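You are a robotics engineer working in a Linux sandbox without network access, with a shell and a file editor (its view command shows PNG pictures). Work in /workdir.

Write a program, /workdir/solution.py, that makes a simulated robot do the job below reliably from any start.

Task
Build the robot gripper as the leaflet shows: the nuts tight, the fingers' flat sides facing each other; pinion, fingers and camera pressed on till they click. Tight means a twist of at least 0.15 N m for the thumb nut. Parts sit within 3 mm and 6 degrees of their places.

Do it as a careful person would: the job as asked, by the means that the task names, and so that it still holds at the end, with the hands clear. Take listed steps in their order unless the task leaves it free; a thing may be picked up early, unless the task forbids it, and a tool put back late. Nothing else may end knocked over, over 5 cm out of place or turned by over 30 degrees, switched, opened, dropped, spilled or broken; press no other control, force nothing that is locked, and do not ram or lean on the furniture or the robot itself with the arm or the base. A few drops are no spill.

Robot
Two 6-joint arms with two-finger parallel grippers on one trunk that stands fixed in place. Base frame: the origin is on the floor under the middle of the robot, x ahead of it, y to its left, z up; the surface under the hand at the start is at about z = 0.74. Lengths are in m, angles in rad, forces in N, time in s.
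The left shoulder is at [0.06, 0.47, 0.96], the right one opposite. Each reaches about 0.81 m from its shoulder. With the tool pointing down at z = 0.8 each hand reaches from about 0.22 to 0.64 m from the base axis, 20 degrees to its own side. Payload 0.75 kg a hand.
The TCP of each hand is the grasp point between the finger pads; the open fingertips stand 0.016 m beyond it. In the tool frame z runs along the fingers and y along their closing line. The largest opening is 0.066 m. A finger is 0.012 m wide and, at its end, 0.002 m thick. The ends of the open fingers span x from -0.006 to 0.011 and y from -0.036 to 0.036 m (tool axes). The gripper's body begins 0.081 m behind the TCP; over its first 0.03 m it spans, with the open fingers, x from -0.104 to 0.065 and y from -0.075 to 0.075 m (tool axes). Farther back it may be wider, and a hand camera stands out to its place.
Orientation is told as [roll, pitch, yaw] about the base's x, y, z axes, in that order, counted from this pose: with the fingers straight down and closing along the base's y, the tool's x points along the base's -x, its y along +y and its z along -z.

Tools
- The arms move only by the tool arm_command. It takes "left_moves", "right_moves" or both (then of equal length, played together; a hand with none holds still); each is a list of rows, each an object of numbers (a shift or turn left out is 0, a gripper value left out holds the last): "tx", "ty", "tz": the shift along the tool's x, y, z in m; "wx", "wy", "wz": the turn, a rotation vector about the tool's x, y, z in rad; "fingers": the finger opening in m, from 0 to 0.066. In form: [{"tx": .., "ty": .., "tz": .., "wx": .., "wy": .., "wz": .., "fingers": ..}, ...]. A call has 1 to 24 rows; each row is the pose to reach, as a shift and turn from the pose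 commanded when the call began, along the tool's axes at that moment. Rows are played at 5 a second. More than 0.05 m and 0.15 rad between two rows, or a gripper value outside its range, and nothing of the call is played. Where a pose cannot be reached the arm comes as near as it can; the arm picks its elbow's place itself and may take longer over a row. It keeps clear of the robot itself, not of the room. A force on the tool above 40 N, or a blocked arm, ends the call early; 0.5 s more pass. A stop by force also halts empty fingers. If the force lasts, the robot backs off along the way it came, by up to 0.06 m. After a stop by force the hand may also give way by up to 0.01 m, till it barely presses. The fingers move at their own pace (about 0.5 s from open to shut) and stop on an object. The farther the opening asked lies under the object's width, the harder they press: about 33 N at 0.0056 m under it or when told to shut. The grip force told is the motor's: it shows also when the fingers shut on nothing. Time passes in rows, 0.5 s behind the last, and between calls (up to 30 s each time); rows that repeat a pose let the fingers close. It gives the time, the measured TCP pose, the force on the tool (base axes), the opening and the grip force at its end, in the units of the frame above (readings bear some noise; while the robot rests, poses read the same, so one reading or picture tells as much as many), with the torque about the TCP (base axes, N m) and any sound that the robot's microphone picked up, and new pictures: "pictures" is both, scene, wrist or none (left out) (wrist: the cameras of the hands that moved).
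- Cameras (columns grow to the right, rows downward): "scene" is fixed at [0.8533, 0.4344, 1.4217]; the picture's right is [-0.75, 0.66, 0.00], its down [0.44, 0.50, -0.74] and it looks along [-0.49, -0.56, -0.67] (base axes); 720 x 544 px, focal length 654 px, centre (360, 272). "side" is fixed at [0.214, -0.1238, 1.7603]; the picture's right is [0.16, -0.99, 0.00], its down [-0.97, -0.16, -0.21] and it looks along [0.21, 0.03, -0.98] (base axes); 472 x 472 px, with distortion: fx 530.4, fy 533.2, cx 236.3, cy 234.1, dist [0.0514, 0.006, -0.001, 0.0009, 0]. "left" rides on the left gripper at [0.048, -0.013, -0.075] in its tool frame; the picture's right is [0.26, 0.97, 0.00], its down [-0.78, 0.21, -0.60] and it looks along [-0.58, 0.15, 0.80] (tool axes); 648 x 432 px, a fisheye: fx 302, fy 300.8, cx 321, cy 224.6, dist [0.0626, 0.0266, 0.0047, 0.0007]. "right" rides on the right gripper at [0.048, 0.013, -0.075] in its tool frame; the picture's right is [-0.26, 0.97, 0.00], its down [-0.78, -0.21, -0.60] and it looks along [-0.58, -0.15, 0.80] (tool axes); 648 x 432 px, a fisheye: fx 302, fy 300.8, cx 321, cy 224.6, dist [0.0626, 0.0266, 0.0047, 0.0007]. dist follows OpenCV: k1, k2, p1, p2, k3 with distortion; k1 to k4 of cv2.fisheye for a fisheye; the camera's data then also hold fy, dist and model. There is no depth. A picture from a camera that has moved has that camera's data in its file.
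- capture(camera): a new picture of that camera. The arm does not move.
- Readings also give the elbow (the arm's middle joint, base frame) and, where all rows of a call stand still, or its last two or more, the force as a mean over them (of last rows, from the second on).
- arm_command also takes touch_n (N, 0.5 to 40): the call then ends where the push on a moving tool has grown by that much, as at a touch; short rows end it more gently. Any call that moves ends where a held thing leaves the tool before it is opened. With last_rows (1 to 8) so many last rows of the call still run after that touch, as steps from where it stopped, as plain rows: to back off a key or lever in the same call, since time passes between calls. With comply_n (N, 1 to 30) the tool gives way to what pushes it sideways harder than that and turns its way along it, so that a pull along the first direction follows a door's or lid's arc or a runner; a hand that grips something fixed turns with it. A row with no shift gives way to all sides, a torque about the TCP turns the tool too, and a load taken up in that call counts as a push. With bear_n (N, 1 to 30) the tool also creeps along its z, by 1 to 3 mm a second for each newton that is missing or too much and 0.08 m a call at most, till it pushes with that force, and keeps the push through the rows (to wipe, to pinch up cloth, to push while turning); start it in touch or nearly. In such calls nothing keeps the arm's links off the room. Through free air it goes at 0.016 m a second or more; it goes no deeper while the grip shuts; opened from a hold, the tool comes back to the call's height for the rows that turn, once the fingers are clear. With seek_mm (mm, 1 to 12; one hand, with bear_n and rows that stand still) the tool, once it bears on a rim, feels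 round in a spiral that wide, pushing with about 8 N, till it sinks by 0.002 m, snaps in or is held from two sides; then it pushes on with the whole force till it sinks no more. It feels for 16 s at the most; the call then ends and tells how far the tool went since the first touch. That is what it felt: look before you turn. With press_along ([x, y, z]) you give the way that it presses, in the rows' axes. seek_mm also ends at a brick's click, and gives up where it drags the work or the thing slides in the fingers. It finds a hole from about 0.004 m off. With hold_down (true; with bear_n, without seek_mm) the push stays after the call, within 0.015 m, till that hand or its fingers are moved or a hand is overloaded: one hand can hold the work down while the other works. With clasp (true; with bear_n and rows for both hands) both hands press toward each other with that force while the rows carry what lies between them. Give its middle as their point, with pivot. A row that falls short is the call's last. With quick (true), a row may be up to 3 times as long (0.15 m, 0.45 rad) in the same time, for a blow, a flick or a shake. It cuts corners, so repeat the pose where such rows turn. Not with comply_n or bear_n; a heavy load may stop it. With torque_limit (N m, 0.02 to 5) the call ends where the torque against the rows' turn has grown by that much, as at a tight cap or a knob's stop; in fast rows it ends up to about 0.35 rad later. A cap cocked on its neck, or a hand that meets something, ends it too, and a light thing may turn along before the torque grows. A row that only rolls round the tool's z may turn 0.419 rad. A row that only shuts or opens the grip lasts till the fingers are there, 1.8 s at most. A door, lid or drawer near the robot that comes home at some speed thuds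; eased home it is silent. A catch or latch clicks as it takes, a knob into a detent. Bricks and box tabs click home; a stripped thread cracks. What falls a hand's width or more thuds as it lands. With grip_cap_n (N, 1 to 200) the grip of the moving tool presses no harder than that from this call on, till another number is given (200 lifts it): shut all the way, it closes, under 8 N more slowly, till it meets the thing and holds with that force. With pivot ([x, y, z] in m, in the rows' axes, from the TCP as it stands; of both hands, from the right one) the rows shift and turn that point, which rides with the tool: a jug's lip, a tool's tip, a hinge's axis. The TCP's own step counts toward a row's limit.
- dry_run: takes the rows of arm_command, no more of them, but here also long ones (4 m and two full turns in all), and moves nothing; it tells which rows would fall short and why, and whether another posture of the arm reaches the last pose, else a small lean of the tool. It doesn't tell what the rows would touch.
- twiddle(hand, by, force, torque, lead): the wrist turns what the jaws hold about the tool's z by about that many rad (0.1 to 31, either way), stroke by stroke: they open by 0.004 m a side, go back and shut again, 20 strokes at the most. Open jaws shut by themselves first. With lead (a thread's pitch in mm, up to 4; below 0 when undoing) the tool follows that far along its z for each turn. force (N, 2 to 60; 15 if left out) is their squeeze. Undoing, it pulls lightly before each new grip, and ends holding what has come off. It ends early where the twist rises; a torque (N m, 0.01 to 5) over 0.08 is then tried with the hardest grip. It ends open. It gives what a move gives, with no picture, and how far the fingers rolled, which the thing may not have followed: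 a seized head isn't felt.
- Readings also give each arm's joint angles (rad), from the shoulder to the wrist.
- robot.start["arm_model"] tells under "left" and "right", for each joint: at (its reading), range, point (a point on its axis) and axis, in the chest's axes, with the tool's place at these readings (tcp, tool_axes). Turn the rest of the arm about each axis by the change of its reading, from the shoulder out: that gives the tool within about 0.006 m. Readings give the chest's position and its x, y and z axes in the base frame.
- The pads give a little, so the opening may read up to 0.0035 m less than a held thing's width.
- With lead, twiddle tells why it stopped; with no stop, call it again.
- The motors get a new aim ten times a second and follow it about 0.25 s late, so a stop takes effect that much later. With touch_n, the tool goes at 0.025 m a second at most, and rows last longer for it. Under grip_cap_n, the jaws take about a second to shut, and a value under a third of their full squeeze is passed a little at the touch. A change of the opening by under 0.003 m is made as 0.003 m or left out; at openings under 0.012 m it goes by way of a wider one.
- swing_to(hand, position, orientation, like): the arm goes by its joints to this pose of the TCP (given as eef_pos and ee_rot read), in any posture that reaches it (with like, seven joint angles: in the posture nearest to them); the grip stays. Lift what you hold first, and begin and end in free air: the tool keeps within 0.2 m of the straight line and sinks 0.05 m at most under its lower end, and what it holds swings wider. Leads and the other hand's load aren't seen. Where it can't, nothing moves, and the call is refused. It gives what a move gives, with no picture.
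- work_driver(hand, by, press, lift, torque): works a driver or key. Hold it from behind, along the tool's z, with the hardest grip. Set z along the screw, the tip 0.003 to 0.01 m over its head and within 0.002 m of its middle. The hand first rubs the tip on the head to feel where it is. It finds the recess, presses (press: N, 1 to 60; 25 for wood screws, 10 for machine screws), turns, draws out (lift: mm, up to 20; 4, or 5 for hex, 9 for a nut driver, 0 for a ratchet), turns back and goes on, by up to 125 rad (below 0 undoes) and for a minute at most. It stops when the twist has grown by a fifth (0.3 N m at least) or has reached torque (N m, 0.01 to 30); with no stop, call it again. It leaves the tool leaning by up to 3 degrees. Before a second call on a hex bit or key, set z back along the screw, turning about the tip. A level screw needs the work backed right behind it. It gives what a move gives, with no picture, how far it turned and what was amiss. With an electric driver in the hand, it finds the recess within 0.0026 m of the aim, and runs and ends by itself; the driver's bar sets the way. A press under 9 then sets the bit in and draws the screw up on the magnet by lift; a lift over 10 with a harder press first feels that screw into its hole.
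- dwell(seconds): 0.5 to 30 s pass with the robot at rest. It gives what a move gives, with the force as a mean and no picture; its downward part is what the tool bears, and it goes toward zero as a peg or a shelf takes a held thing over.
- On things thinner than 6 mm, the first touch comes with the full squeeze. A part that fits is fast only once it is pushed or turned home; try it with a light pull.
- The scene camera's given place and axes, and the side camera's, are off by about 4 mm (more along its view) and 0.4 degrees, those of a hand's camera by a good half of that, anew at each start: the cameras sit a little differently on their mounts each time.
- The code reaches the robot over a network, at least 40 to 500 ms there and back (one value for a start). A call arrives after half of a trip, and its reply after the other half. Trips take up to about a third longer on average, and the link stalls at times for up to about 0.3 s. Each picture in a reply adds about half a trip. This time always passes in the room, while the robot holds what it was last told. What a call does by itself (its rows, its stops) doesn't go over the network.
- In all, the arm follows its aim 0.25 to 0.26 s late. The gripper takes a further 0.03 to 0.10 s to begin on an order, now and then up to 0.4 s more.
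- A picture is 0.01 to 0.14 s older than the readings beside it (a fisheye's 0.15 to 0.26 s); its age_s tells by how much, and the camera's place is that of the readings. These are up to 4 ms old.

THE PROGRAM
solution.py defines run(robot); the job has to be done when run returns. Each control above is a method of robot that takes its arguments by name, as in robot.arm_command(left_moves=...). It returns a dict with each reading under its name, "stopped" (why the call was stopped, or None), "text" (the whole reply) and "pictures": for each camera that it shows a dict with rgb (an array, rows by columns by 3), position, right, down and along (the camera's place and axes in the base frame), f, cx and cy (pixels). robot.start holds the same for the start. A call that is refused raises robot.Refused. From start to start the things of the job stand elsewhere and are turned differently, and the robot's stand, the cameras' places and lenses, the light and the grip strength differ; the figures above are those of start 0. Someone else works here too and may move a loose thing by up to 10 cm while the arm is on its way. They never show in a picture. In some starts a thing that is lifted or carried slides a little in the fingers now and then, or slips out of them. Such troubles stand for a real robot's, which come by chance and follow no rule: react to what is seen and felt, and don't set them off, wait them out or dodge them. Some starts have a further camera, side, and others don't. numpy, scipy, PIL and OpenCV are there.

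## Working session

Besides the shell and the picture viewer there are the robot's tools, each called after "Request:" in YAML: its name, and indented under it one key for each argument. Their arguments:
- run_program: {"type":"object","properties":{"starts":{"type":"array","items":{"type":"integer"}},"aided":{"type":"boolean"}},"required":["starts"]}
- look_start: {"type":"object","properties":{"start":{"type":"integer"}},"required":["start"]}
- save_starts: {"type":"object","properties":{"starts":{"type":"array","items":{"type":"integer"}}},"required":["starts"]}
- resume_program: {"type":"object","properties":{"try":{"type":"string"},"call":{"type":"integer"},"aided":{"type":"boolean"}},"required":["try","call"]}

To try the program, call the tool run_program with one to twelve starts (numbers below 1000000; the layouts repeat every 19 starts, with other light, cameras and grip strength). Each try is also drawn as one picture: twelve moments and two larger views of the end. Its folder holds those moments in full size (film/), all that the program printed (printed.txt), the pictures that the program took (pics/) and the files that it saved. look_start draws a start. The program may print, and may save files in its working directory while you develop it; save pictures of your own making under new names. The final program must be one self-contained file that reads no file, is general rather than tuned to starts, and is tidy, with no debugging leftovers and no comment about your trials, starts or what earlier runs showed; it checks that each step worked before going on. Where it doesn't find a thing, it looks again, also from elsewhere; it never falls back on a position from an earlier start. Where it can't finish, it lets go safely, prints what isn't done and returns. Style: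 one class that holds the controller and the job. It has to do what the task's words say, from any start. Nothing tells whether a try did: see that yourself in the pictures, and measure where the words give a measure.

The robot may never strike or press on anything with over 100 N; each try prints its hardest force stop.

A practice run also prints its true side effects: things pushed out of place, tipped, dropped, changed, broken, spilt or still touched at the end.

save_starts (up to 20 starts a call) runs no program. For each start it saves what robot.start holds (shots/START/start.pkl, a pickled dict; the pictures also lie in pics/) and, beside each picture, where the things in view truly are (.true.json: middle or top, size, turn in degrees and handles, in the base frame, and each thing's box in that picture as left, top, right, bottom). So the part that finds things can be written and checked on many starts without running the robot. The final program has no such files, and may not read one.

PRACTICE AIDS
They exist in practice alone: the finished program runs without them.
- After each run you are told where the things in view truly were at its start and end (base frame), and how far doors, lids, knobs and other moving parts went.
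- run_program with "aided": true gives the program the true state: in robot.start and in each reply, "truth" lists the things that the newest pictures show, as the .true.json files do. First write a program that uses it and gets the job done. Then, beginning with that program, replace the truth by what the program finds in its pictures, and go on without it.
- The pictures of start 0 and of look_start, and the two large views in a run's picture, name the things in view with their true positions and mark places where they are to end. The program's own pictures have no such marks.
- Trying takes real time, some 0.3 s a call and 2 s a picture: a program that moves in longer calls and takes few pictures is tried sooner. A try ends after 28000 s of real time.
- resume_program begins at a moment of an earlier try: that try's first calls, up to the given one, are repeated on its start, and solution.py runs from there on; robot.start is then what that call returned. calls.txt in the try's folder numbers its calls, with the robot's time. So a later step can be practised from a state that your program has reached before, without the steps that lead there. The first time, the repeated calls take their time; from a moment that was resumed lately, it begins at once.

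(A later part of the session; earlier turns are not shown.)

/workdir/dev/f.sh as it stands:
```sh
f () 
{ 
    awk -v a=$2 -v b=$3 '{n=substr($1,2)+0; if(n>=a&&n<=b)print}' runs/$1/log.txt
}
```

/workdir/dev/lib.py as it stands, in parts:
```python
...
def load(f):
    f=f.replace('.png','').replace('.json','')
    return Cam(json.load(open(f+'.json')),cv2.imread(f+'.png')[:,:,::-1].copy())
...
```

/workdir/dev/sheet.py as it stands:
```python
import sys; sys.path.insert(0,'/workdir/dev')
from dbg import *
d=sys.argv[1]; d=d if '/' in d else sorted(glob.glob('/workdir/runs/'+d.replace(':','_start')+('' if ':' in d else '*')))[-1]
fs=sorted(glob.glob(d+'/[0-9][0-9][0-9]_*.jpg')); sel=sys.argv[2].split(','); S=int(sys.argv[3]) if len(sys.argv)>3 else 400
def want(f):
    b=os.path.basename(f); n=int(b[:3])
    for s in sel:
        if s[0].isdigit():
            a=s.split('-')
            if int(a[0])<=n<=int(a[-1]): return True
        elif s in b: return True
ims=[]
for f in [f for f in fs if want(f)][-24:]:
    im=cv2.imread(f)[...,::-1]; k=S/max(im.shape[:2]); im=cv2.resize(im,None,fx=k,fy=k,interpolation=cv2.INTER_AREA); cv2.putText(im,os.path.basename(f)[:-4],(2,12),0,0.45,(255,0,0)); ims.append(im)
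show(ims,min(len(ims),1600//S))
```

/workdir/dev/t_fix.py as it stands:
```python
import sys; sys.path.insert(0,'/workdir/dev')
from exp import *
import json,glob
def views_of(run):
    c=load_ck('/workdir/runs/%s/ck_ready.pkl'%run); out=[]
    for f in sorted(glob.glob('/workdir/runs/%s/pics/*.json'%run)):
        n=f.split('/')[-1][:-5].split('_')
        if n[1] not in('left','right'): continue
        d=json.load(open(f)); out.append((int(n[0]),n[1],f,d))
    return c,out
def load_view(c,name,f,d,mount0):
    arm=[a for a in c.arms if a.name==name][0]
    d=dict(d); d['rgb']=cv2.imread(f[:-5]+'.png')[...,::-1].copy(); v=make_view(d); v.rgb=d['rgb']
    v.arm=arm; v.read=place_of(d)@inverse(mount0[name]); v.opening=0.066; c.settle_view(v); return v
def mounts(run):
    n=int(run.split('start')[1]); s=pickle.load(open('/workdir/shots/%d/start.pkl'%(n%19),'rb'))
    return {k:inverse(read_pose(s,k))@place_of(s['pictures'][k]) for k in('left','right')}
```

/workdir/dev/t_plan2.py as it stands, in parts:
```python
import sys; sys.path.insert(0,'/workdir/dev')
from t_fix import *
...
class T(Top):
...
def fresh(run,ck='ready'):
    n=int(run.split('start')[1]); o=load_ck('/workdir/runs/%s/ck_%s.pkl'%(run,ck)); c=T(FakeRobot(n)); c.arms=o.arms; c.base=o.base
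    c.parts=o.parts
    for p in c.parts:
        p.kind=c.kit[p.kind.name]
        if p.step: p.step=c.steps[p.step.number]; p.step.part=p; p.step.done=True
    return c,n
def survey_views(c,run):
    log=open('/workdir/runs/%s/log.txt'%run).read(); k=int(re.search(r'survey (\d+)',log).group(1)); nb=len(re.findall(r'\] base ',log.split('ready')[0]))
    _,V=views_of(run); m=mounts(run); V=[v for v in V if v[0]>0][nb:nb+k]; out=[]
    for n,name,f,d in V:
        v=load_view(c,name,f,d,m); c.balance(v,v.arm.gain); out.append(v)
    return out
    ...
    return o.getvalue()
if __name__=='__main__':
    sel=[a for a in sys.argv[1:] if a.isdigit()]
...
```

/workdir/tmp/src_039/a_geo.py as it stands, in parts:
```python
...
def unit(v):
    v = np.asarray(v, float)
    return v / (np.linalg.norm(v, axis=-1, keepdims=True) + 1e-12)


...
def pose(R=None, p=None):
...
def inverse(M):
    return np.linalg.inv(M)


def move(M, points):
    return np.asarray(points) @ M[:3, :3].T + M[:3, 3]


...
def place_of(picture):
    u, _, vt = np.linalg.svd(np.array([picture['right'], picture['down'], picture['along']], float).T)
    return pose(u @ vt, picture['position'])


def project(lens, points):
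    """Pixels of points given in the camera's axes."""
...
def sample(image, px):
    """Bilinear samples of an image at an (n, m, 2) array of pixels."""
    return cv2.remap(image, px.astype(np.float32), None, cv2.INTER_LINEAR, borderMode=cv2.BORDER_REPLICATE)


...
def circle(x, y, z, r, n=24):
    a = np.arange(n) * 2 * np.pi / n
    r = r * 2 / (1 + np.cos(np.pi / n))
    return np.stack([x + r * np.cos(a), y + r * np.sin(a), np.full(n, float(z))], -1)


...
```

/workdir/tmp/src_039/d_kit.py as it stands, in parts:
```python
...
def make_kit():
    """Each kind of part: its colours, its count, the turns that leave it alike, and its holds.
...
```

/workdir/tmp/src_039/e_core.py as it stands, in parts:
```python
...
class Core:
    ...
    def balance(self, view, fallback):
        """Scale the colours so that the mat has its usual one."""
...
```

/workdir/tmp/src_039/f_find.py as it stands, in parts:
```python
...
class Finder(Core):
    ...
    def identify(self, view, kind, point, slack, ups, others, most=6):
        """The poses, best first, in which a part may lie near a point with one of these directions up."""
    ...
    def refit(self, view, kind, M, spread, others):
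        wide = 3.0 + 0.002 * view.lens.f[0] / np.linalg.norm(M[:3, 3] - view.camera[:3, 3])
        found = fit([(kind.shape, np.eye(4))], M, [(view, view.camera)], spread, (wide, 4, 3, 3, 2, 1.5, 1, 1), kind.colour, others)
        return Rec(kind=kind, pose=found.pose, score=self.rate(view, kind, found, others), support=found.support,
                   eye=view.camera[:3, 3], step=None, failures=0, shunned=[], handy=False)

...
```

View /workdir/tmp/a.png

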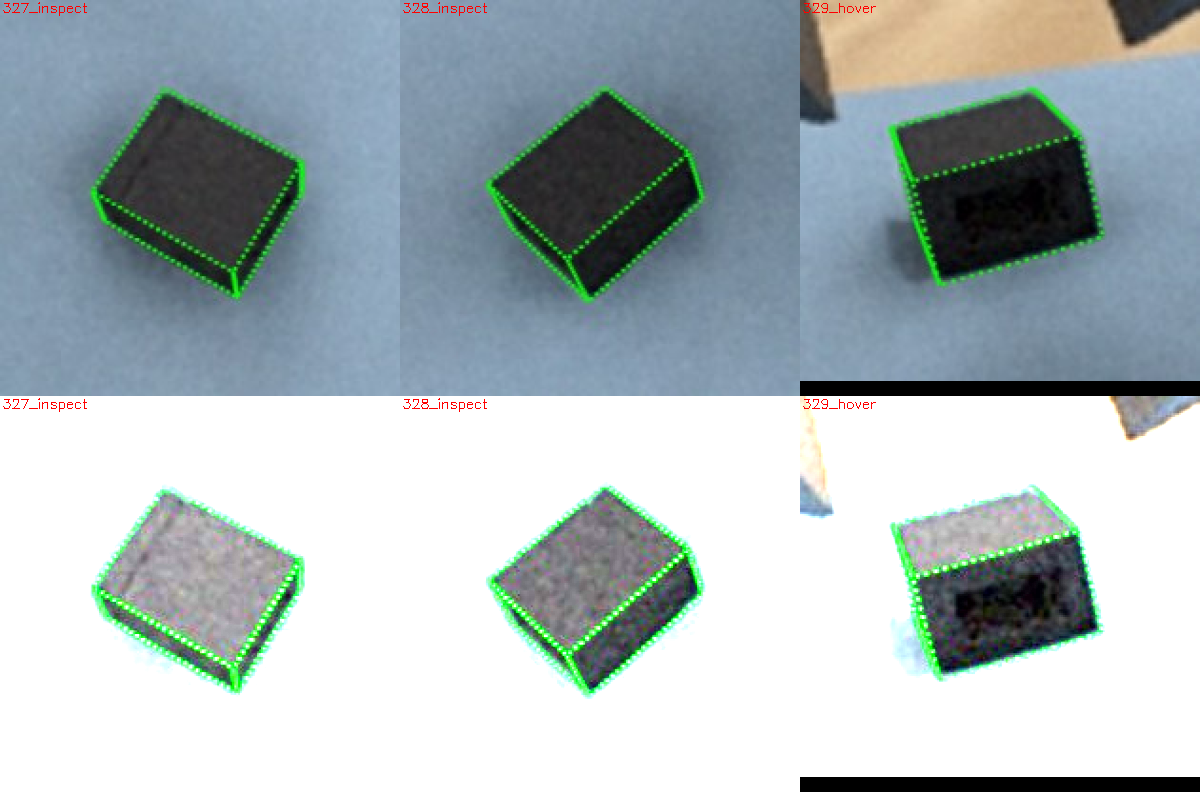

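```bash
cd /workdir; grep -n "'pad'" src/d_kit.py; cat > dev/t_end.py <<'E'
import sys; sys.path.insert(0,'/workdir/dev')
from t_plan2 import *
def job(run):
    log=open('/workdir/runs/%s/log.txt'%run).read()
    spots=[np.array(m.split(),float)*MM for m in re.findall(r'inspect pad \S+ rival \S+ tilt (?:8\d|9\d) \[([^\]]*)\]',log)]
    keep=[]
    for s in spots:
        if all(np.linalg.norm(s-k)>0.012 for k in keep): keep.append(s)
    if not keep or not os.path.exists('/workdir/runs/%s/ck_ready.pkl'%run): return []
    try: c,n=fresh(run)
    except Exception as e: return []
    c.parts=[]; _,V=views_of(run); m=mounts(run); kind=c.kit['pad']; out=[]
    for k,s in enumerate(keep):
        P=move(c.base,s); ref=None
        for num,name,f,d in V:
            C=place_of(d); p=move(inverse(C),P)
            if num==0 or not(0.08<np.linalg.norm(p)<0.25 and unit(p)[2]>0.9): continue
            v=load_view(c,name,f,d,m); c.balance(v,v.arm.gain)
            if np.linalg.norm(np.cross(unit(move(inverse(v.tool),P)-v.arm.mount[:3,3]),unit(np.array([-0.42,0,1]))))>0.2: continue
            g=c.identify(v,kind,P,0.01,kind.rests,[])[0]
            if g.score<0.85 or abs(g.pose[2,2])>0.3: continue
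            M=c.refit(v,kind,g.pose,np.repeat([0.003,0.05],3),[]).pose
            if ref is None: ref=M[:3,2]
            if abs(ref@M[:3,2])<0.9: continue
            if ref@M[:3,2]<0: M=M@kind.looks_alike[-1]
            out.append((run,k,num,Rec(image=v.image,lens=v.lens),inverse(v.camera)@M))
    return out
if __name__=='__main__':
    runs=[r.split('/')[-2] for r in sorted(glob.glob('/workdir/runs/0[234]*/log.txt'))]
    with Pool(8) as p: R=sum(p.map(job,runs,1),[])
    pickle.dump(R,open('/workdir/tmp/ends.pkl','wb')); print(len(R),len({r[:2] for r in R}))
E
nproc; time python dev/t_end.py 2>&1 | tail -5
```

```text
67:        'pad': make_shape([block(-8.8, 8.8, -5.8, 5.8, 0.1, 21.8)]),
101:        Rec(name='pad', colours=('black',) + dark, count=2, alike=half,
117:        looks = kind.alike + [rot_x(np.pi), rot_y(np.pi)] * (kind.name == 'pad')
129:        kind.forces = (14, 21, 27, 32, 36, 36) if kind.clicks else {'keeper': (), 'pad': (12, 22, 22)}.get(kind.name, (10,))
130:        kind.play = {'rack': 8, 'pad': 4.5}.get(kind.name, 2.8) * MM
131:        kind.snug = {'camera': 1.5, 'pad': 4.5}.get(kind.name, 0) * MM
271:              ('pad', None, (0, -27.5, 113.2), 16.3, -1), ('pad', None, (0, 27.5, 113.2), 16.3, 1),
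2
101 17
real	0m41.168s
user	1m7.682s
sys	0m5.292s
```

```bash
cd /workdir; cat > /tmp/t21.py <<'E'
import sys; sys.path.insert(0,'/workdir/dev')
from t_plan2 import *
R=pickle.load(open('/workdir/tmp/ends.pkl','rb')); shape=make_kit()['pad'].shape
def strip(x0,x1,y0,y1): return np.stack([*np.meshgrid(np.linspace(x0,x1,7),np.linspace(y0,y1,2)),np.zeros((2,7))],-1)*MM
inner=strip(-4,4,-.8,.8); rim=strip(-7,7,-4.2,4.2)
S=[strip(-6,6,3.9,4.3),strip(-6,6,-4.3,-3.9),strip(6.6,7.4,-1.5,1.5),strip(-7.4,-6.6,-1.5,1.5)]
last=None; ims=[]
for run,k,num,view,M in R:
    facing=unit(inverse(M)[:3,3]-shape.middle)[2]; end=UP*(shape.high if facing>0 else shape.low)
    f=lambda P: sample(view.image,project(view.lens,move(M,P+end))).mean()+4
    if (run,k)!=last: print('\n',run,k,'flat' if abs((M[:3,:3].T@unit(M[:3,3]))[1])>abs((M[:3,:3].T@unit(M[:3,3]))[0]) else 'edge',end=': '); last=(run,k)
    if abs(facing)>0.25: print('%+.2f(%.2f|%.2f)'%(facing,np.log(f(inner)/f(rim)),np.log(f(inner)/min(map(f,S)))),end=' ')
E
python /tmp/t21.py
```

```text
 035_start17 0 flat: -0.65(-0.72|0.15) -0.57(-0.43|0.14) -0.73(-1.25|0.06) -0.54(-0.52|0.44) -0.55(-0.54|0.13) -0.57(-0.61|0.08) -0.55(-0.43|0.40) -0.57(-0.62|0.13) -0.55(-0.49|0.31) 
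 035_start2 0 edge: +0.45(-0.55|-0.35) 
 035_start2 1 edge: -0.25(-0.89|-0.32) -0.45(-0.56|-0.36) 
 035_start2 2 edge: +0.37(-0.12|-0.05) -0.41(-1.20|-0.44) +0.32(-0.14|-0.01) +0.48(-0.06|0.01) +0.83(-0.01|0.07) 
 035_start8 0 edge: +0.54(-0.39|-0.33) +0.70(-0.76|-0.56) 
 035_start8 1 edge: +0.36(-0.16|-0.08) -0.37(-0.77|-0.66) -0.84(-0.82|-0.41) +0.35(-0.15|-0.04) -0.38(-0.70|-0.57) +0.82(-0.02|0.02) 
 037_start36 0 flat: -0.72(-1.25|-0.17) -0.72(-1.63|-0.38) -0.72(-1.08|-0.04) -0.71(-1.50|-0.30) 
 037_start36 1 flat: +0.33(-0.34|0.08) -0.36(-0.41|-0.02) -0.30(-0.80|-0.33) -0.34(-0.65|-0.31) +0.33(-0.37|-0.10) 
 040_start59 0 edge: 
 040_start59 1 edge: +0.66(-1.20|-0.51) 
 040_start59 2 edge: +0.37(-0.11|0.01) -0.37(-1.01|-0.85) -0.26(-0.86|-0.53) +0.82(0.05|0.20) 
 040_start65 0 edge: -0.28(-0.15|0.04) +0.54(-0.40|-0.29) 
 040_start74 0 flat: -0.53(-0.38|0.32) 
 040_start74 1 flat: -0.36(-0.36|0.03) +0.30(-0.92|-0.50) -0.36(-0.34|0.03) +0.95(-0.84|-0.62) 
 040_start74 2 flat: -0.25(-0.54|-0.16) +0.41(-0.40|-0.11) +0.28(-0.30|0.05) -0.94(-0.63|-0.40) -0.26(-0.59|-0.20) +0.40(-0.37|0.11) +0.27(-0.28|0.13) -0.95(-0.53|-0.23) 
 040_start93 0 flat: -0.65(-0.93|0.14) 
 040_start93 1 flat: +0.41(-0.90|-0.41) -0.38(-0.40|0.05) -0.25(-0.40|0.09) +0.47(-1.08|-0.74) -0.94(0.09|0.28) 
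```

```bash
cd /workdir; cat >> /tmp/t21.py <<'E'
ims=[]
for run,k,num,view,M in R:
    facing=unit(inverse(M)[:3,3]-shape.middle)[2]; end=UP*(shape.high if facing>0 else shape.low)
    if abs(facing)<0.3 or not any(x in run for x in('17','36','74','93')): continue
    f=lambda P: sample(view.image,project(view.lens,move(M,P+end))).mean()+4
    c=project(view.lens,move(M,shape.middle[None]))[0]; w=int(0.018*300/np.linalg.norm(M[:3,3])); k_=160/(2*w)
    A=np.array([[k_,0,80-k_*c[0]],[0,k_,80-k_*c[1]]]); im=cv2.warpAffine(np.clip(255*(view.image/255.)**0.5,0,255).astype(np.uint8),A,(160,160),flags=cv2.INTER_CUBIC)[...,::-1].copy()
    for P in S+[inner]:
        for p in project(view.lens,move(M,P+end)).reshape(-1,2)[[0,6,7,13]]: cv2.circle(im,tuple((A@np.r_[p,1]).round().astype(int)),0,(0,255,0))
    cv2.putText(im,'%s.%d %.2f %.2f'%(run[-2:],k,facing,np.log(f(inner)/min(map(f,S)))),(2,12),0,0.42,(0,0,255)); ims.append(im)
while len(ims)%8: ims.append(ims[0]*0)
cv2.imwrite('/workdir/tmp/a.png',np.vstack([np.hstack(ims[i:i+8]) for i in range(0,len(ims),8)]))
E
python /tmp/t21.py >/dev/null
```

```text
(no output)
```

View /workdir/tmp/a.png

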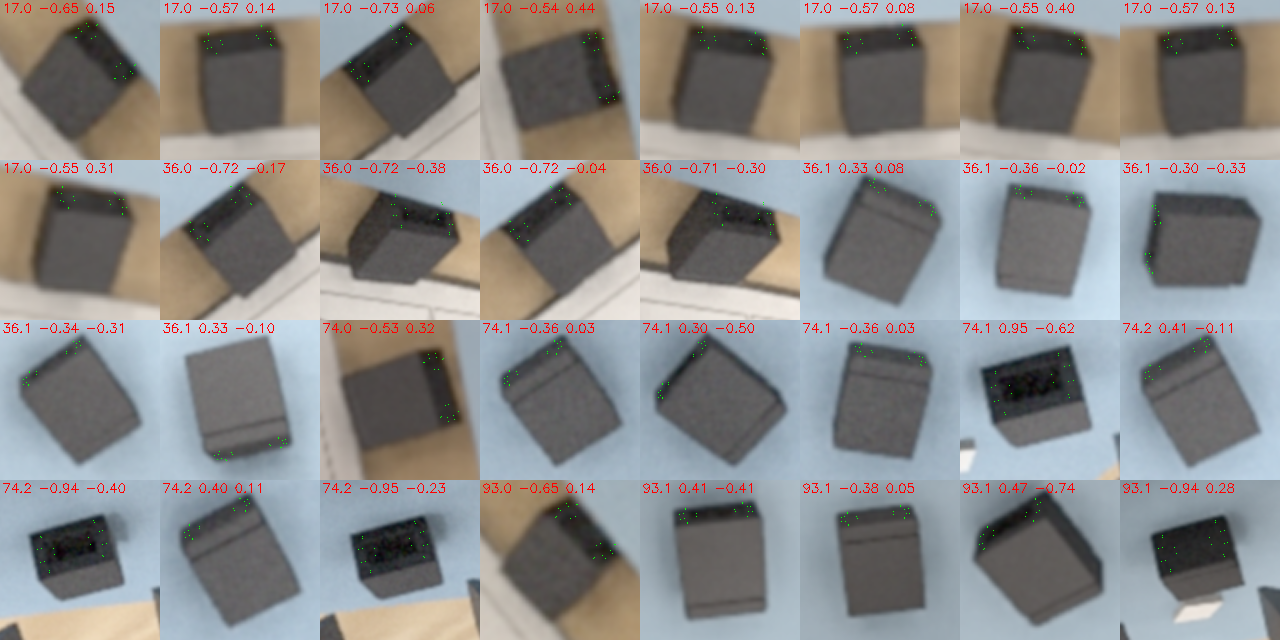

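```bash
cd /workdir; . dev/f.sh; f 040_start60 626 675 | grep -v "assembly\|slider" | cut -c1-130 | head -80; echo; f 040_start67 96 118 | cut -c1-150; echo; f 040_start68 556 578 | grep -v "assembly\|slider"| cut -c1-150
```

```text
[626 1696] inspect pad 0.92 rival 0.70 tilt 0 [  97. -309.   11.] #264
[626 1696] open end 0.76 1
[626 1696] MOVE pad right final [15, 15] elbow [np.float64(0.71), np.float64(0.67)] w 18 [ 0.  0. 11.]
[628 1706] hover 1.00 [-0.3  0.7  0.6  0.7  0.5 -1.5] #265
[629 1707] down [-1.3 -0.6  0.3  0.1  0.1  0. ]
[630 1709] shut right [-1.4 -0.4  1.2  0.1  0.2  0. ] open 16.8 of 18.0 29.9
[631 1711]   hold sup 0.58 n 125 in 0.81 [ 0.1  0.2 -1.3  0.   0.3  0.1] #266
[631 1711] ck held14 631
[633 1717]   hold sup 0.55 n 114 in 0.84 [-0.1 -0.3 -0.5 -1.2  0.3  0.3] #267
[634 1720]   hold sup 0.56 n 114 in 0.81 [-0.1 -0.1 -0.3 -0.   0.2  0.2] #270
[634 1720] TRY pad 1 [-1.8  0.3] aim [0. 0.] z -4.9 [-0.8  0.8  0.2] enc 894.5 Fz 0.9 bias [ 1.2 -0.4  8. ] 
[635 1724]   hold sup 0.60 n 120 in 0.80 [ 0.2  0.   0.2 -0.2 -0.  -0.3] #273
[635 1724] TRY pad 2 [0.4 4.9] aim [0. 0.] z 2.8 [ 0.7 -0.6 -0.6] enc 902.0 Fz 9.1 bias [ 1.2 -2.3  8. ] 
[636 1728]   hold sup 0.63 n 122 in 0.86 [ 0.2  0.6  2.2  0.4  0.1 -0.2] #276
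[636 1728] TRY pad 3 [-1.3 -0. ] aim [0. 0.] z 2.3 [ 0.6  0.1 -0.1] enc 902.8 Fz 0.6 bias [ 1.7 -2.2  8. ] 
[637 1732]   hold sup 0.59 n 96 in 0.87 [ 0.   0.6  1.1  2.3 -0.  -0. ] #279
[637 1732] TRY pad 4 [-1.6  0.5] aim [0. 0.] z 1.1 [ 2.  -0.2  0.2] enc 906.5 Fz 2.5 bias [ 2.2 -2.3  8. ] 
[638 1736]   hold sup 0.58 n 96 in 0.88 [ 0.   0.3  1.   0.2  0.  -0. ] #282
[638 1736] TRY pad 5 [0.6 0.3] aim [0. 0.] z 2.1 [ 0.2 -0.  -0. ] enc 907.9 Fz 2.6 bias [ 2.  -2.4  8. ] 
[639 1740]   hold sup 0.51 n 84 in 0.89 [-0.2  0.5  1.4  0.5  0.   0. ] #285
[639 1740] TRY pad 6 [-1.7  1.6] aim [0. 0.] z 1.7 [ 0.6  0.  -0. ] enc 910.0 Fz 3.2 bias [ 2.4 -2.9  8. ] 
[640 1743]   hold sup 0.61 n 85 in 0.89 [-0.1  0.3  1.   0.4 -0.1 -0. ] #288
[640 1743] TRY pad 7 [-0.4 -0.3] aim [0. 0.] z -0.4 [ 0.3 -0.  -0.3] enc 908.0 Fz 4.1 bias [ 2.5 -2.8  8. ] 
[641 1747]   hold sup 0.58 n 99 in 0.89 [ 0.1  0.3  0.9  0.1 -0.2 -0.2] #291
[641 1747] TRY pad 8 [0.2 0.7] aim [0.2 0.2] z 1.1 [ 0.1 -0.2 -0.2] enc 909.4 Fz 3.2 bias [ 2.5 -2.9  8. ] 
[642 1751]   hold sup 0.55 n 89 in 0.89 [ 0.1  0.2  0.8  0.   0.  -0. ] #294
[642 1751] TRY pad 9 [ 0.6 -0. ] aim [ 0.2 -0.2] z 1.5 [0.2 0.  0.1] enc 909.6 Fz 2.4 bias [ 2.5 -2.9  8. ] 
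[643 1755]   hold sup 0.52 n 89 in 0.90 [ 0.1  0.2  0.8 -0.1  0.  -0.1] #297
[643 1755] TRY pad 10 [-0.6 -0.7] aim [-0.2  0. ] z -2.1 [-0.3 -0.1 -0.1] enc 906.3 Fz 1.9 bias [ 2.6 -2.7  8. ] 
[644 1757] PRESS 12 dz -5.2 F [7.1 7.5 9.5] 
[645 1759] PRESS 22 dz -6.0 F [ 9.2  8.1 22.2] 
[646 1760] PRESS 22 dz -21.7 F [ 2.4  2.3 11. ] 
[647 1761]   hold sup 0.47 n 57 in 0.98 [ 0.1 -1.1  0.3 -0.5  0.  -0.1] #300
[647 1761] HOME [ -2.9 -10.2  -6.8] [-2.6  1.2 -0.6] F [-6.5 -6.9 -1.8] False
[648 1765]   hold sup 0.62 n 101 in 0.88 [ 0.7  3.1  5.7  2.9  0.1 -0.1] #303
[648 1765] TRY pad 11 [-0.9  5.7] aim [-0.2  0.2] z -6.8 [ 2.6  0.8 -0.1] enc 901.5 Fz 4.1 bias [ 2.8 -2.4  8. ] 
[649 1770]   hold sup 0.52 n 87 in 0.86 [-0.1  0.9  1.3  2.5  0.2  0.1] #306
[649 1770] TRY pad 12 [0.4 2.4] aim [-0.2  0.2] z 7.9 [ 2.9 -0.5 -0.1] enc 916.3 Fz 1.9 bias [ 2.4 -3.   8. ] 
[650 1774]   hold sup 0.49 n 90 in 0.85 [ 0.3  0.9  0.8  3.8  0.4 -0.1] #309
[650 1774] TRY pad 13 [-1.3 -0.2] aim [0. 0.] z 1.0 [ 3.9  0.4 -0. ] enc 914.5 Fz 0.6 bias [ 2.9 -2.7  8. ] 
[651 1778]   hold sup 0.55 n 91 in 0.84 [ 0.1  0.4  0.2  1.5  0.2 -0.1] #312
[651 1778] TRY pad 14 [-0.  3.] aim [0. 0.] z 2.6 [1.7 0.2 0. ] enc 916.1 Fz 0.2 bias [ 2.9 -2.5  8. ] 
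[652 1782]   hold sup 0.58 n 54 in 0.82 [-0.   0.5  0.7  1.3  0.1 -0. ] #315
[652 1782] TRY pad 15 [-18.9 -23. ] aim [0. 0.] z -41.8 [-5.1  5.9  0. ] enc 873.7 Fz 0.7 bias [8.  4.9 8. ] 
[653 1785]   hold sup 0.50 n 23 in 0.29 [-0.5  0.5  0.8  0.2  0.2  0.1] #318
[653 1785] TRY pad 16 [-13.1 -22.5] aim [0. 0.] z -44.4 [-3.9  3.9  0.1] enc 871.4 Fz -0.3 bias [8. 8. 8.] 
[654 1791]   hold sup 0.55 n 28 in 0.37 [-0.1  0.2  0.3  0.3  0.1  0. ] #321
[654 1791] TRY pad 17 [-13.6 -22.3] aim [0. 0.] z -47.1 [-2.9  2.6 -0.1] enc 866.9 Fz 1.0 bias [8. 8. 8.] 
[655 1795]   hold sup 0.58 n 31 in 0.33 [ 0.  -0.  -0.1  0.4 -0.  -0. ] #324
[655 1795] TRY pad 18 [-16.6 -25.4] aim [0. 0.] z -57.4 [-3.5  3.  -0.7] enc 857.3 Fz 0.2 bias [8. 8. 8.] 
[656 1799]   hold sup 0.59 n 48 in 0.93 [-0.2  0.2  0.3 -0.1  0.  -0.1] #327
[656 1799] TRY pad 19 [-20.6 -25.6] aim [0. 0.] z -55.5 [-4.   2.9 -0.3] enc 860.5 Fz 1.4 bias [8. 8. 8.] 
[657 1803]   hold sup 0.52 n 58 in 0.92 [-0.1  0.6  0.  -0.3  0.  -0. ] #330
[657 1803] TRY pad 20 [-19.5 -21.1] aim [0. 0.] z -44.4 [-3.1  2.2 -0.1] enc 871.8 Fz 5.3 bias [8. 8. 8.] 
[657 1803] TROUBLE the pad does not go on
[663 1816] inspect pad 1.03 rival 0.00 tilt 0 [  -1. -273.   11.] #333
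[663 1816] open end 0.66 1
[663 1816] MOVE pad right final [15, 15] elbow [np.float64(1.47), np.float64(0.67)] w 18 [ 0.  0. 11.]
[665 1825] hover 0.98 [-0.3 -0.   0.6 -0.5 -0.3 -0.3] #334
[666 1827] down [-0.6  0.8  0.4  0.2 -0.  -0.2]
[667 1829] shut right [-0.4  0.9  1.5  0.1  0.1  0.2] open 16.6 of 18.0 33.1
[668 1830]   hold sup 0.64 n 98 in 0.87 [-0.3 -0.7  0.2  1.  -0.3  0.1] #335
[668 1830] ck held14 668
[670 1839]   hold sup 0.63 n 85 in 0.90 [-0.1  0.   0.2  0.  -0.1 -0. ] #336
[671 1842]   hold sup 0.61 n 87 in 0.82 [-0.1 -0.1  0.3  0.1 -0.1  0. ] #339
[671 1842] TRY pad 1 [-3.3  1. ] aim [0. 0.] z 8.2 [-0.1  0.2 -0.3] enc 907.3 Fz 2.5 bias [ 2.7 -0.9  0.5] 
[672 1846]   hold sup 0.59 n 90 in 0.81 [-0.1 -0.1  0.5 -0.  -0.  -0. ] #342
[672 1846] TRY pad 2 [0.7 1. ] aim [0. 0.] z 0.8 [ 1.1 -0.3 -0.2] enc 899.7 Fz 11.9 bias [ 2.  -1.6  0.5] 
[673 1850]   hold sup 0.64 n 90 in 0.79 [-0.1 -0.1  0.6 -0.   0.1 -0.1] #345
[673 1850] TRY pad 3 [0.1 0. ] aim [0. 0.] z -6.3 [-0.5  0.1 -0.1] enc 893.0 Fz 1.1 bias [ 2.2 -1.1  0.5] 
[675 1854] SINK left 1.5 F [ 4.7  3.5 13. ] [ 3 25  5 -4  4 -3] 

[98 290]   assembly sup 0.78 n 1375 [-0.4  0.7  1.3  0.  -0.1  0.2] #40
[98 290] PLACED pinion sup 0.66 n 172 fill 0.79 [-0.3 -0.1 -0.5] [ 0.4 -0.5  0. ] #41
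[98 290] DONE 2 pinion cpu 54 mem 233
[98 290] ck done2 98
[100 296] inspect rack 0.98 rival 0.59 tilt 13 [-131. -229.   13.] #42
[100 296] MOVE rack right final [39, 38] elbow [np.float64(1.56), np.float64(0.58)] w 16 [ 0.  10.  17.5]
[101 303] hover 0.94 [-0.2  0.6 -0.9 -0.2  1.4  0.5] #43
[102 305] down [-0.4 -1.3  0.7  0.3  0.  -0. ]
[103 306] shut right [-0.1 -1.6  1.2  0.4  0.  -0. ] open 24.0 of 16.0 33.1
[103 306] TROUBLE the fingers did not close on the rack as they should
[106 312] inspect rack 1.04 rival 0.60 tilt 13 [-118. -346.   13.] #44
[106 312] MOVE rack right final [39, 38] elbow [np.float64(1.0), np.float64(0.58)] w 16 [ 0.  10.  17.5]
[107 317] hover 0.95 [-0.8 -0.5 -0.  -0.2  1.5  0.7] #45
[108 319] down [ 0.7  0.7  0.2  0.1 -0.3 -0.2]
[109 320] shut right [ 0.7  0.2  0.   0.  -0.2 -0.1] open 23.8 of 16.0 33.1
[109 320] TROUBLE the fingers did not close on the rack as they should
[112 325] inspect rack 0.97 rival 0.54 tilt 13 [-130. -228.   13.] #46
[112 325] MOVE rack right final [39, 38] elbow [np.float64(1.52), np.float64(0.58)] w 16 [ 0.  10.  17.5]
[113 332] hover 0.94 [ 0.1  1.  -0.9 -0.1  1.4  0.4] #47
[114 334] down [-0.3  0.4  0.1  0.   0.  -0.1]
[115 335] shut right [-0.9 -0.4  0.7  0.1 -0.2 -0.4] open 14.9 of 16.0 32.9
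[116 337]   hold sup 0.62 n 228 in 0.72 [-0.1  0.5 -0.2  0.4  0.6  0.1] #48
[116 337] ck held3 116
[118 345]   hold sup 0.62 n 229 in 0.83 [ 0.  -0.1 -0.1  0.1  0.2  0.2] #49
[118 345]   assembly sup 0.67 n 757 [-0.5 -0.  -2.3 -0.3 -0.2  0.1] #50

[558 1728] anchor left True [ 0 -1  3 -1 -2  2]
[558 1728]   turned stopped in row 6 (left hand): the torque grew by the amount  twist -0.01 [ 0 -1  3 -1 -2  2] [ 0.2  0.7 -2.4] [0.09, -0.1, -0.01]
[559 1729]   creep 25 twist 0.24 q5 -1.027 [ 2 -7 -3  1  1 26] [0.21, 0.03, 0.27] 19.4 
[560 1730]   creep 27 twist 0.35 q5 -0.983 [  4 -11   4  -3  -7  37] [0.14, -0.06, 0.31] 19.5 
[560 1730] STROKE left tilt 11 5.4 of 24 turns 6.11 True 19.5
[563 1735] PLACED nut sup 0.81 n 153 fill 0.78 [-0.5 -0.   0.5] [-0.   0.3  0.1] #207
[563 1735] DONE 10 nut cpu 195 mem 255
[563 1735] ck done10 563
[564 1738] inspect finger 0.94 rival 0.65 tilt 0 [ -29. -157.   32.] #208
[564 1738] MOVE finger right down [0, 0] elbow [np.float64(0.84), np.float64(0.92)] w 16 [ 0. -3. 25.]
[566 1752] hover 0.97 [-0.4 -0.1 -1.3 -0.   0.2  1.4] #209
[567 1755] down [ 5.8  3.8 -1.9  0.1 -0.1  0.5]
[567 1755] TROUBLE the hand met something beside the finger
[570 1760] inspect finger 0.98 rival 0.88 tilt 0 [ -29. -211.   32.] #210
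[570 1760] MOVE finger right down [0, 0] elbow [np.float64(1.11), np.float64(0.92)] w 16 [ 0. -3. 25.]
[571 1767] hover 0.97 [-0.4 -0.5 -1.2  0.1  0.1 -0.8] #211
[572 1770] down [ 4.1  3.2 -0.8  0.3  0.   0.6]
[574 1773] down [ 2.6  3.3 -1.4  0.   0.1  0.4]
[576 1777] down [ 1.7  1.2 -1.8 -0.2  0.4  0.5]
[577 1778] shut right [ 1.4 -0.2  0.1  0.2  0.1  0.5] open 14.9 of 16.0 33.4
[578 1780]   hold sup 0.65 n 259 in 0.81 [ 0.  -0.7 -0.3  0.4 -0.4 -0.1] #212
```

```bash
cd /workdir; awk '$1>=626 && $1<=662' runs/040_start60/calls.log | cut -c1-330; . dev/f.sh; f 040_start60 632 635 | cut -c1-150;  f 040_start60 651 653 | cut -c1-150
```

```text
626 1696.0 arm_command 
627 1704.0 arm_command 
628 1705.5 arm_command 
629 1707.4 arm_command 
630 1708.9 arm_command 
631 1710.7 arm_command 
632 1716.3 arm_command 
633 1717.1 arm_command 
634 1720.4 arm_command 
635 1724.3 arm_command 
636 1728.2 arm_command 
637 1732.0 arm_command 
638 1735.8 arm_command 
639 1739.5 arm_command 
640 1743.2 arm_command 
641 1747.2 arm_command 
642 1751.0 arm_command 
643 1755.0 arm_command 
644 1757.3 arm_command 
645 1758.6 arm_command 
646 1760.0 arm_command 
647 1761.0 arm_command 
648 1764.7 arm_command 
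649 1770.0 arm_command 
650 1773.7 arm_command 
651 1777.6 arm_command 
652 1781.5 arm_command 
653 1785.2 arm_command 
654 1791.0 arm_command 
655 1794.8 arm_command 
656 1798.7 arm_command 
657 1802.8 arm_command 
658 1805.5 arm_command 
659 1810.8 arm_command 
660 1812.6 arm_command 
661 1813.6 arm_command 
662 1815.0 arm_command 
[633 1717]   hold sup 0.55 n 114 in 0.84 [-0.1 -0.3 -0.5 -1.2  0.3  0.3] #267
[633 1717]   assembly sup 0.75 n 727 [ 1.5 -1.5 -0.9  0.2  0.3 -0.3] #268
[633 1717]   slider 1 y -2 fill 240/496 sup 0.68 n 164 [-0.2 -1.8  0.1] [-0.  -0.5  0.2] #269
[634 1720]   hold sup 0.56 n 114 in 0.81 [-0.1 -0.1 -0.3 -0.   0.2  0.2] #270
[634 1720]   assembly sup 0.76 n 721 [ 1.5 -2.  -0.9  0.1  0.3 -0.3] #271
[634 1720]   slider 1 y -2 fill 259/555 sup 0.56 n 178 [-0.1 -1.8  0.1] [-0.  -0.3  0.3] #272
[634 1720] TRY pad 1 [-1.8  0.3] aim [0. 0.] z -4.9 [-0.8  0.8  0.2] enc 894.5 Fz 0.9 bias [ 1.2 -0.4  8. ] 
[635 1724]   hold sup 0.60 n 120 in 0.80 [ 0.2  0.   0.2 -0.2 -0.  -0.3] #273
[635 1724]   assembly sup 0.74 n 724 [ 1.6 -1.6 -1.   0.1  0.3 -0.1] #274
[635 1724]   slider 1 y -3 fill 213/447 sup 0.61 n 149 [-0.3 -3.   0.1] [-0.  -0.3  0.7] #275
[635 1724] TRY pad 2 [0.4 4.9] aim [0. 0.] z 2.8 [ 0.7 -0.6 -0.6] enc 902.0 Fz 9.1 bias [ 1.2 -2.3  8. ] 
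[651 1778]   hold sup 0.55 n 91 in 0.84 [ 0.1  0.4  0.2  1.5  0.2 -0.1] #312
[651 1778]   assembly sup 0.74 n 903 [ 1.6 -2.  -0.7 -0.   0.1 -0.1] #313
[651 1778]   slider 1 y -12 fill 591/778 sup 0.59 n 177 [  0.1 -11.4   0.1] [-0.   0.2 -0.1] #314
[651 1778] TRY pad 14 [-0.  3.] aim [0. 0.] z 2.6 [1.7 0.2 0. ] enc 916.1 Fz 0.2 bias [ 2.9 -2.5  8. ] 
[652 1782]   hold sup 0.58 n 54 in 0.82 [-0.   0.5  0.7  1.3  0.1 -0. ] #315
[652 1782]   assembly sup 0.76 n 679 [ 1.7 -1.7 -0.9  0.1  0.   0. ] #316
[652 1782]   slider 1 y -9 fill 1100/1316 sup 0.74 n 268 [-0.1 -9.2  0.2] [-0.1 -0.   0.1] #317
[652 1782] TRY pad 15 [-18.9 -23. ] aim [0. 0.] z -41.8 [-5.1  5.9  0. ] enc 873.7 Fz 0.7 bias [8.  4.9 8. ] 
[653 1785]   hold sup 0.50 n 23 in 0.29 [-0.5  0.5  0.8  0.2  0.2  0.1] #318
[653 1785]   assembly sup 0.76 n 793 [ 2.  -1.9 -0.7 -0.  -0.  -0.1] #319
[653 1785]   slider 1 y -2 fill 1179/1377 sup 0.73 n 274 [-0.4 -1.7  0.2] [-0.  -0.1  0.4] #320
[653 1785] TRY pad 16 [-13.1 -22.5] aim [0. 0.] z -44.4 [-3.9  3.9  0.1] enc 871.4 Fz -0.3 bias [8. 8. 8.] 
```

```bash
cd /workdir; python dev/sheet.py 040:60 268,271,274,301,313,316,319,331 320
```

```text
(no output)
```

View /workdir/tmp/a.png

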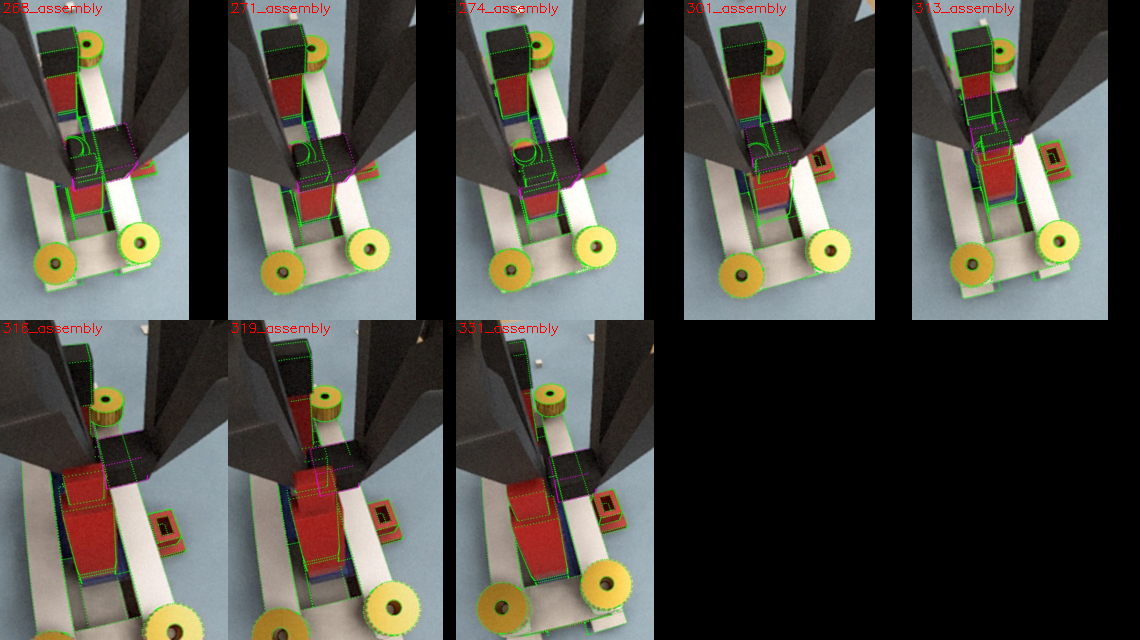

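```bash
cd /workdir; python - <<'E'
import glob,re,collections,numpy as np
D=collections.defaultdict(list)
for f in sorted(glob.glob('runs/0[34]*/log.txt')):
    el=None
    for l in open(f):
        m=re.search(r'MOVE (\w+) (\w+) final \[(\d+), (\d+)\] elbow \[.*\((.*)\), .*\((.*)\)\]',l)
        if m: el=(m.group(2),int(m.group(4)),float(m.group(6)))
        m=re.search(r'TRY (\w+) 1 .* z (\S+) ',l)
        if m and el: D[m.group(1)].append((float(m.group(2)),el,f.split('/')[1]))
for k,v in D.items():
    z=np.array([x[0] for x in v]); print(k,len(z),np.percentile(z,[0,5,25,50,75,95,100]).round(1)); print('   ',[x for x in v if abs(x[0]-7)>5])
E
```

```text
servo 40 [2.2 3.5 6.  7.1 7.8 8.7 9.6]
    []
track 43 [1.4 3.6 5.2 6.8 7.7 8.3 8.8]
    [(1.4, ('right', 23, 1.21), '033_start0')]
pinion 41 [1.  1.9 6.1 7.2 7.9 9.  9.7]
    [(1.3, ('left', 15, 0.68), '033_start10'), (1.0, ('left', 38, 0.69), '033_start13'), (1.9, ('left', 15, 0.67), '033_start15')]
rack 79 [ 1.9  3.8  5.5  7.2  8.1  9.  10.2]
    [(1.9, ('right', 8, 0.57), '033_start15')]
keeper 81 [-7.3  2.3  5.5  7.   7.9  9.3 10.7]
    [(1.8, ('right', 0, 0.7), '033_start0'), (0.2, ('left', 8, 0.65), '035_start17'), (-7.3, ('left', 23, 0.61), '037_start36'), (1.2, ('left', 22, 0.61), '037_start36')]
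nut 151 [-1.2  3.1  6.2  7.4  8.4  9.4 11.3]
    [(-1.2, ('right', 30, 0.76), '033_start10'), (0.8, ('right', 30, 0.58), '035_start1')]
finger 68 [ 2.3  3.9  6.8  8.2  8.8  9.5 10.5]
    []
pad 70 [-4.9  2.9  6.5  8.2  9.2 10.5 12.8]
    [(1.8, ('right', 8, 0.77), '033_start0'), (12.8, ('right', 15, 0.66), '037_start37'), (-4.9, ('right', 15, 0.67), '040_start60')]
camera 33 [ 0.8  4.   6.3  7.5  8.4  9.8 10.3]
    [(0.8, ('right', 8, 1.21), '033_start0')]
```

```bash
cd /workdir; . dev/f.sh; f 040_start58 280 300 | grep -v "assembly\|slider" | cut -c1-150 ; echo; f 040_start58 400 432 | grep -v "assembly\|slider" | cut -c1-150; echo;  f 040_start93 445 462 | grep -v "assembly\|slider" | cut -c1-150; grep -B3 "did not close on the rack" runs/0[34]*/log.txt | grep "shut" | cut -c1-140; python - <<'E'
import pickle
s=pickle.load(open('/workdir/shots/8/start.pkl','rb')); print(s['arm_model']['right']['range'])
E
```

```text
[282 763] inspect nut 0.86 rival 0.71 tilt 1 [ 113. -176.    8.] #134
[283 768] inspect nut 0.91 rival 0.72 tilt 0 [ 113. -176.    8.] #135
[283 768] MOVE nut right final [8, 8] elbow [np.float64(0.69), np.float64(0.68)] w 22 [ 0.  0. 10.]
[284 778] hover 0.92 [-0.6 -0.3 -0.2 -0.1  0.2 -0. ] #136
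[285 779] down [-2.5 -0.8 -0.9  0.  -0.2  0.1]
[287 782] down [-0.5 -0.2  0.7  0.  -0.1  0. ]
[288 784] shut right [-0.7 -0.4  0.8  0.2 -0.1 -0.3] open 20.9 of 21.5 24.2
[289 786]   hold sup 0.74 n 135 in 0.86 [-0.1 -0.2 -0.4 -0.3  0.1  0. ] #137
[289 786] ck held8 289
[291 790] anchor right True [  0   1  10   0 -11  -1]
[291 790] TROUBLE the nut slipped out of the fingers

[400 1099] shut right [-0.9  0.7  1.1  0.2 -0.2  0.2] open 20.4 of 21.5 24.0
[401 1101]   hold sup 0.83 n 130 in 0.91 [ 0.8 -0.7 -0.5 -0.2 -0.2  0. ] #157
[401 1101] ck held9 401
[403 1109]   hold sup 0.84 n 130 in 0.79 [ 0.  -0.1 -0.1 -0.2 -0.1  0. ] #158
[404 1111]   hold sup 0.80 n 129 in 0.81 [ 0.1 -0.1 -0.1  0.   0.   0. ] #160
[404 1111] TRY nut 1 [-2.6  0.3] aim [0. 0.] z 3.1 [-0.2  0.   0.1] enc 840.3 Fz 0.0 bias [ 2.1 -0.2  4.7] 
[405 1115]   hold sup 0.80 n 130 in 0.81 [ 0.1 -0.1 -0.1  0.1  0.1  0. ] #162
[405 1115] TRY nut 2 [-0.1  1.3] aim [0. 0.] z 0.5 [ 0.2 -0.2 -0.2] enc 837.4 Fz 5.9 bias [ 2.1 -1.   4.7] 
[406 1118]   hold sup 0.77 n 124 in 0.88 [ 0.  -0.1 -0.   1.7  2.   0. ] #164
[406 1118] STARTED [1.1 1.3 7.1] 10 
[411 1131] PLACED nut sup 0.63 n 135 fill 0.67 [3.  1.6 2.1] [-1.5  2.   0.1] #167
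[412 1133] down [-1.1 -3.8  3.8  0.  -0.   0.1]
[414 1136] down [ 2.3  2.6 -2.1 -0.   0.2  0.2]
[416 1139] down [ 0.2  0.8 -2.2 -0.  -0.1 -0.2]
[417 1140] TROUBLE the fingers did not close on the nut as they should
[420 1145] PLACED nut sup 0.13 n 147 fill -0.98 [-0.1  0.7 -0.2] [0.  0.6 0.1] #169
[421 1147] PLACED nut sup 0.24 n 150 fill -0.97 [ 2.3  0.6 -1.2] [ 0.4 -0.4  0.2] #173
[422 1152] PLACED nut sup 0.16 n 153 fill -0.72 [ 0.5  0.9 -0.7] [-0.6 -0.1 -0. ] #177
[423 1158] PLACED nut sup 0.22 n 150 fill -0.98 [-0.2  0.  -1.1] [-0.2  0.2  0.1] #181
[423 1158] TROUBLE the nut is not on its place
[427 1168] inspect nut 0.79 rival 0.00 tilt 1 [   6. -374.   -2.] #182
[428 1174] inspect nut 0.81 rival 0.00 tilt 2 [   6. -375.   -1.] #183
[428 1174] MOVE nut right final [28, 30] elbow [np.float64(1.72), np.float64(0.77)] w 22 [ 0.  0. 10.]
[429 1184] hover 0.83 [-0.6 -1.2 -0.1  1.  -1.  -0. ] #184
[430 1185] down [-0.2 -0.3 -0.7 -0.   0.2 -0.1]
[431 1187] shut right [-1.4 -1.3 -0.2  0.  -0.1 -0.3] open 19.6 of 21.5 24.4
[432 1189]   hold sup 0.85 n 120 in 0.38 [ 0.1  0.6  0.   0.2 -0.  -0. ] #185
[432 1189] ck held9 432

[445 1373] inspect nut 0.79 rival 0.00 tilt 91 [  84. -376.    1.] #172
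[446 1379] inspect nut 0.83 rival 0.69 tilt 90 [  84. -376.    1.] #173
[446 1379] MOVE nut right down [38, 33] elbow [np.float64(1.22), np.float64(1.64)] w 22 [ 0.  0. 10.]
[447 1391] hover 0.82 [ 0.3  1.   0.5 -0.5 -0.3  0.1] #174
[448 1393] down [-0.6  2.   1.6 -0.4 -0.3  0.1]
[450 1397] down [ 0.2 -1.2  0.7 -0.2 -0.2 -0. ]
[451 1398] shut right [ 0.3 -1.5  1.2  0.1 -0.3  0.1] open 20.0 of 21.5 32.8
[452 1401]   hold sup 0.74 n 121 in 0.71 [ 0.1 -0.4 -0.3 -0.5 -0.2 -0. ] #175
[454 1405] anchor right True [0 0 0 0 0 0]
[454 1405] TROUBLE the nut slipped out of the fingers
runs/035_start4/log.txt-[113 333] shut left [-0.5  0.3  0.  -0.   0.1  0.1] open 23.9 of 16.0 33.0
runs/035_start4/log.txt-[119 343] shut left [ 0.4  1.4  0.1  0.1 -0.   0.2] open 23.9 of 16.0 32.7
runs/040_start67/log.txt-[103 306] shut right [-0.1 -1.6  1.2  0.4  0.  -0. ] open 24.0 of 16.0 33.1
runs/040_start67/log.txt-[109 320] shut right [ 0.7  0.2  0.   0.  -0.2 -0.1] open 23.8 of 16.0 33.1
[[-3.05433, 3.05433], [-1.81514, 1.22173], [0.0, 0.0], [0.03491, 3.10669], [-3.05433, 3.05433], [-1.8326, 2.19911], [-3.05433, 3.05433]]
```

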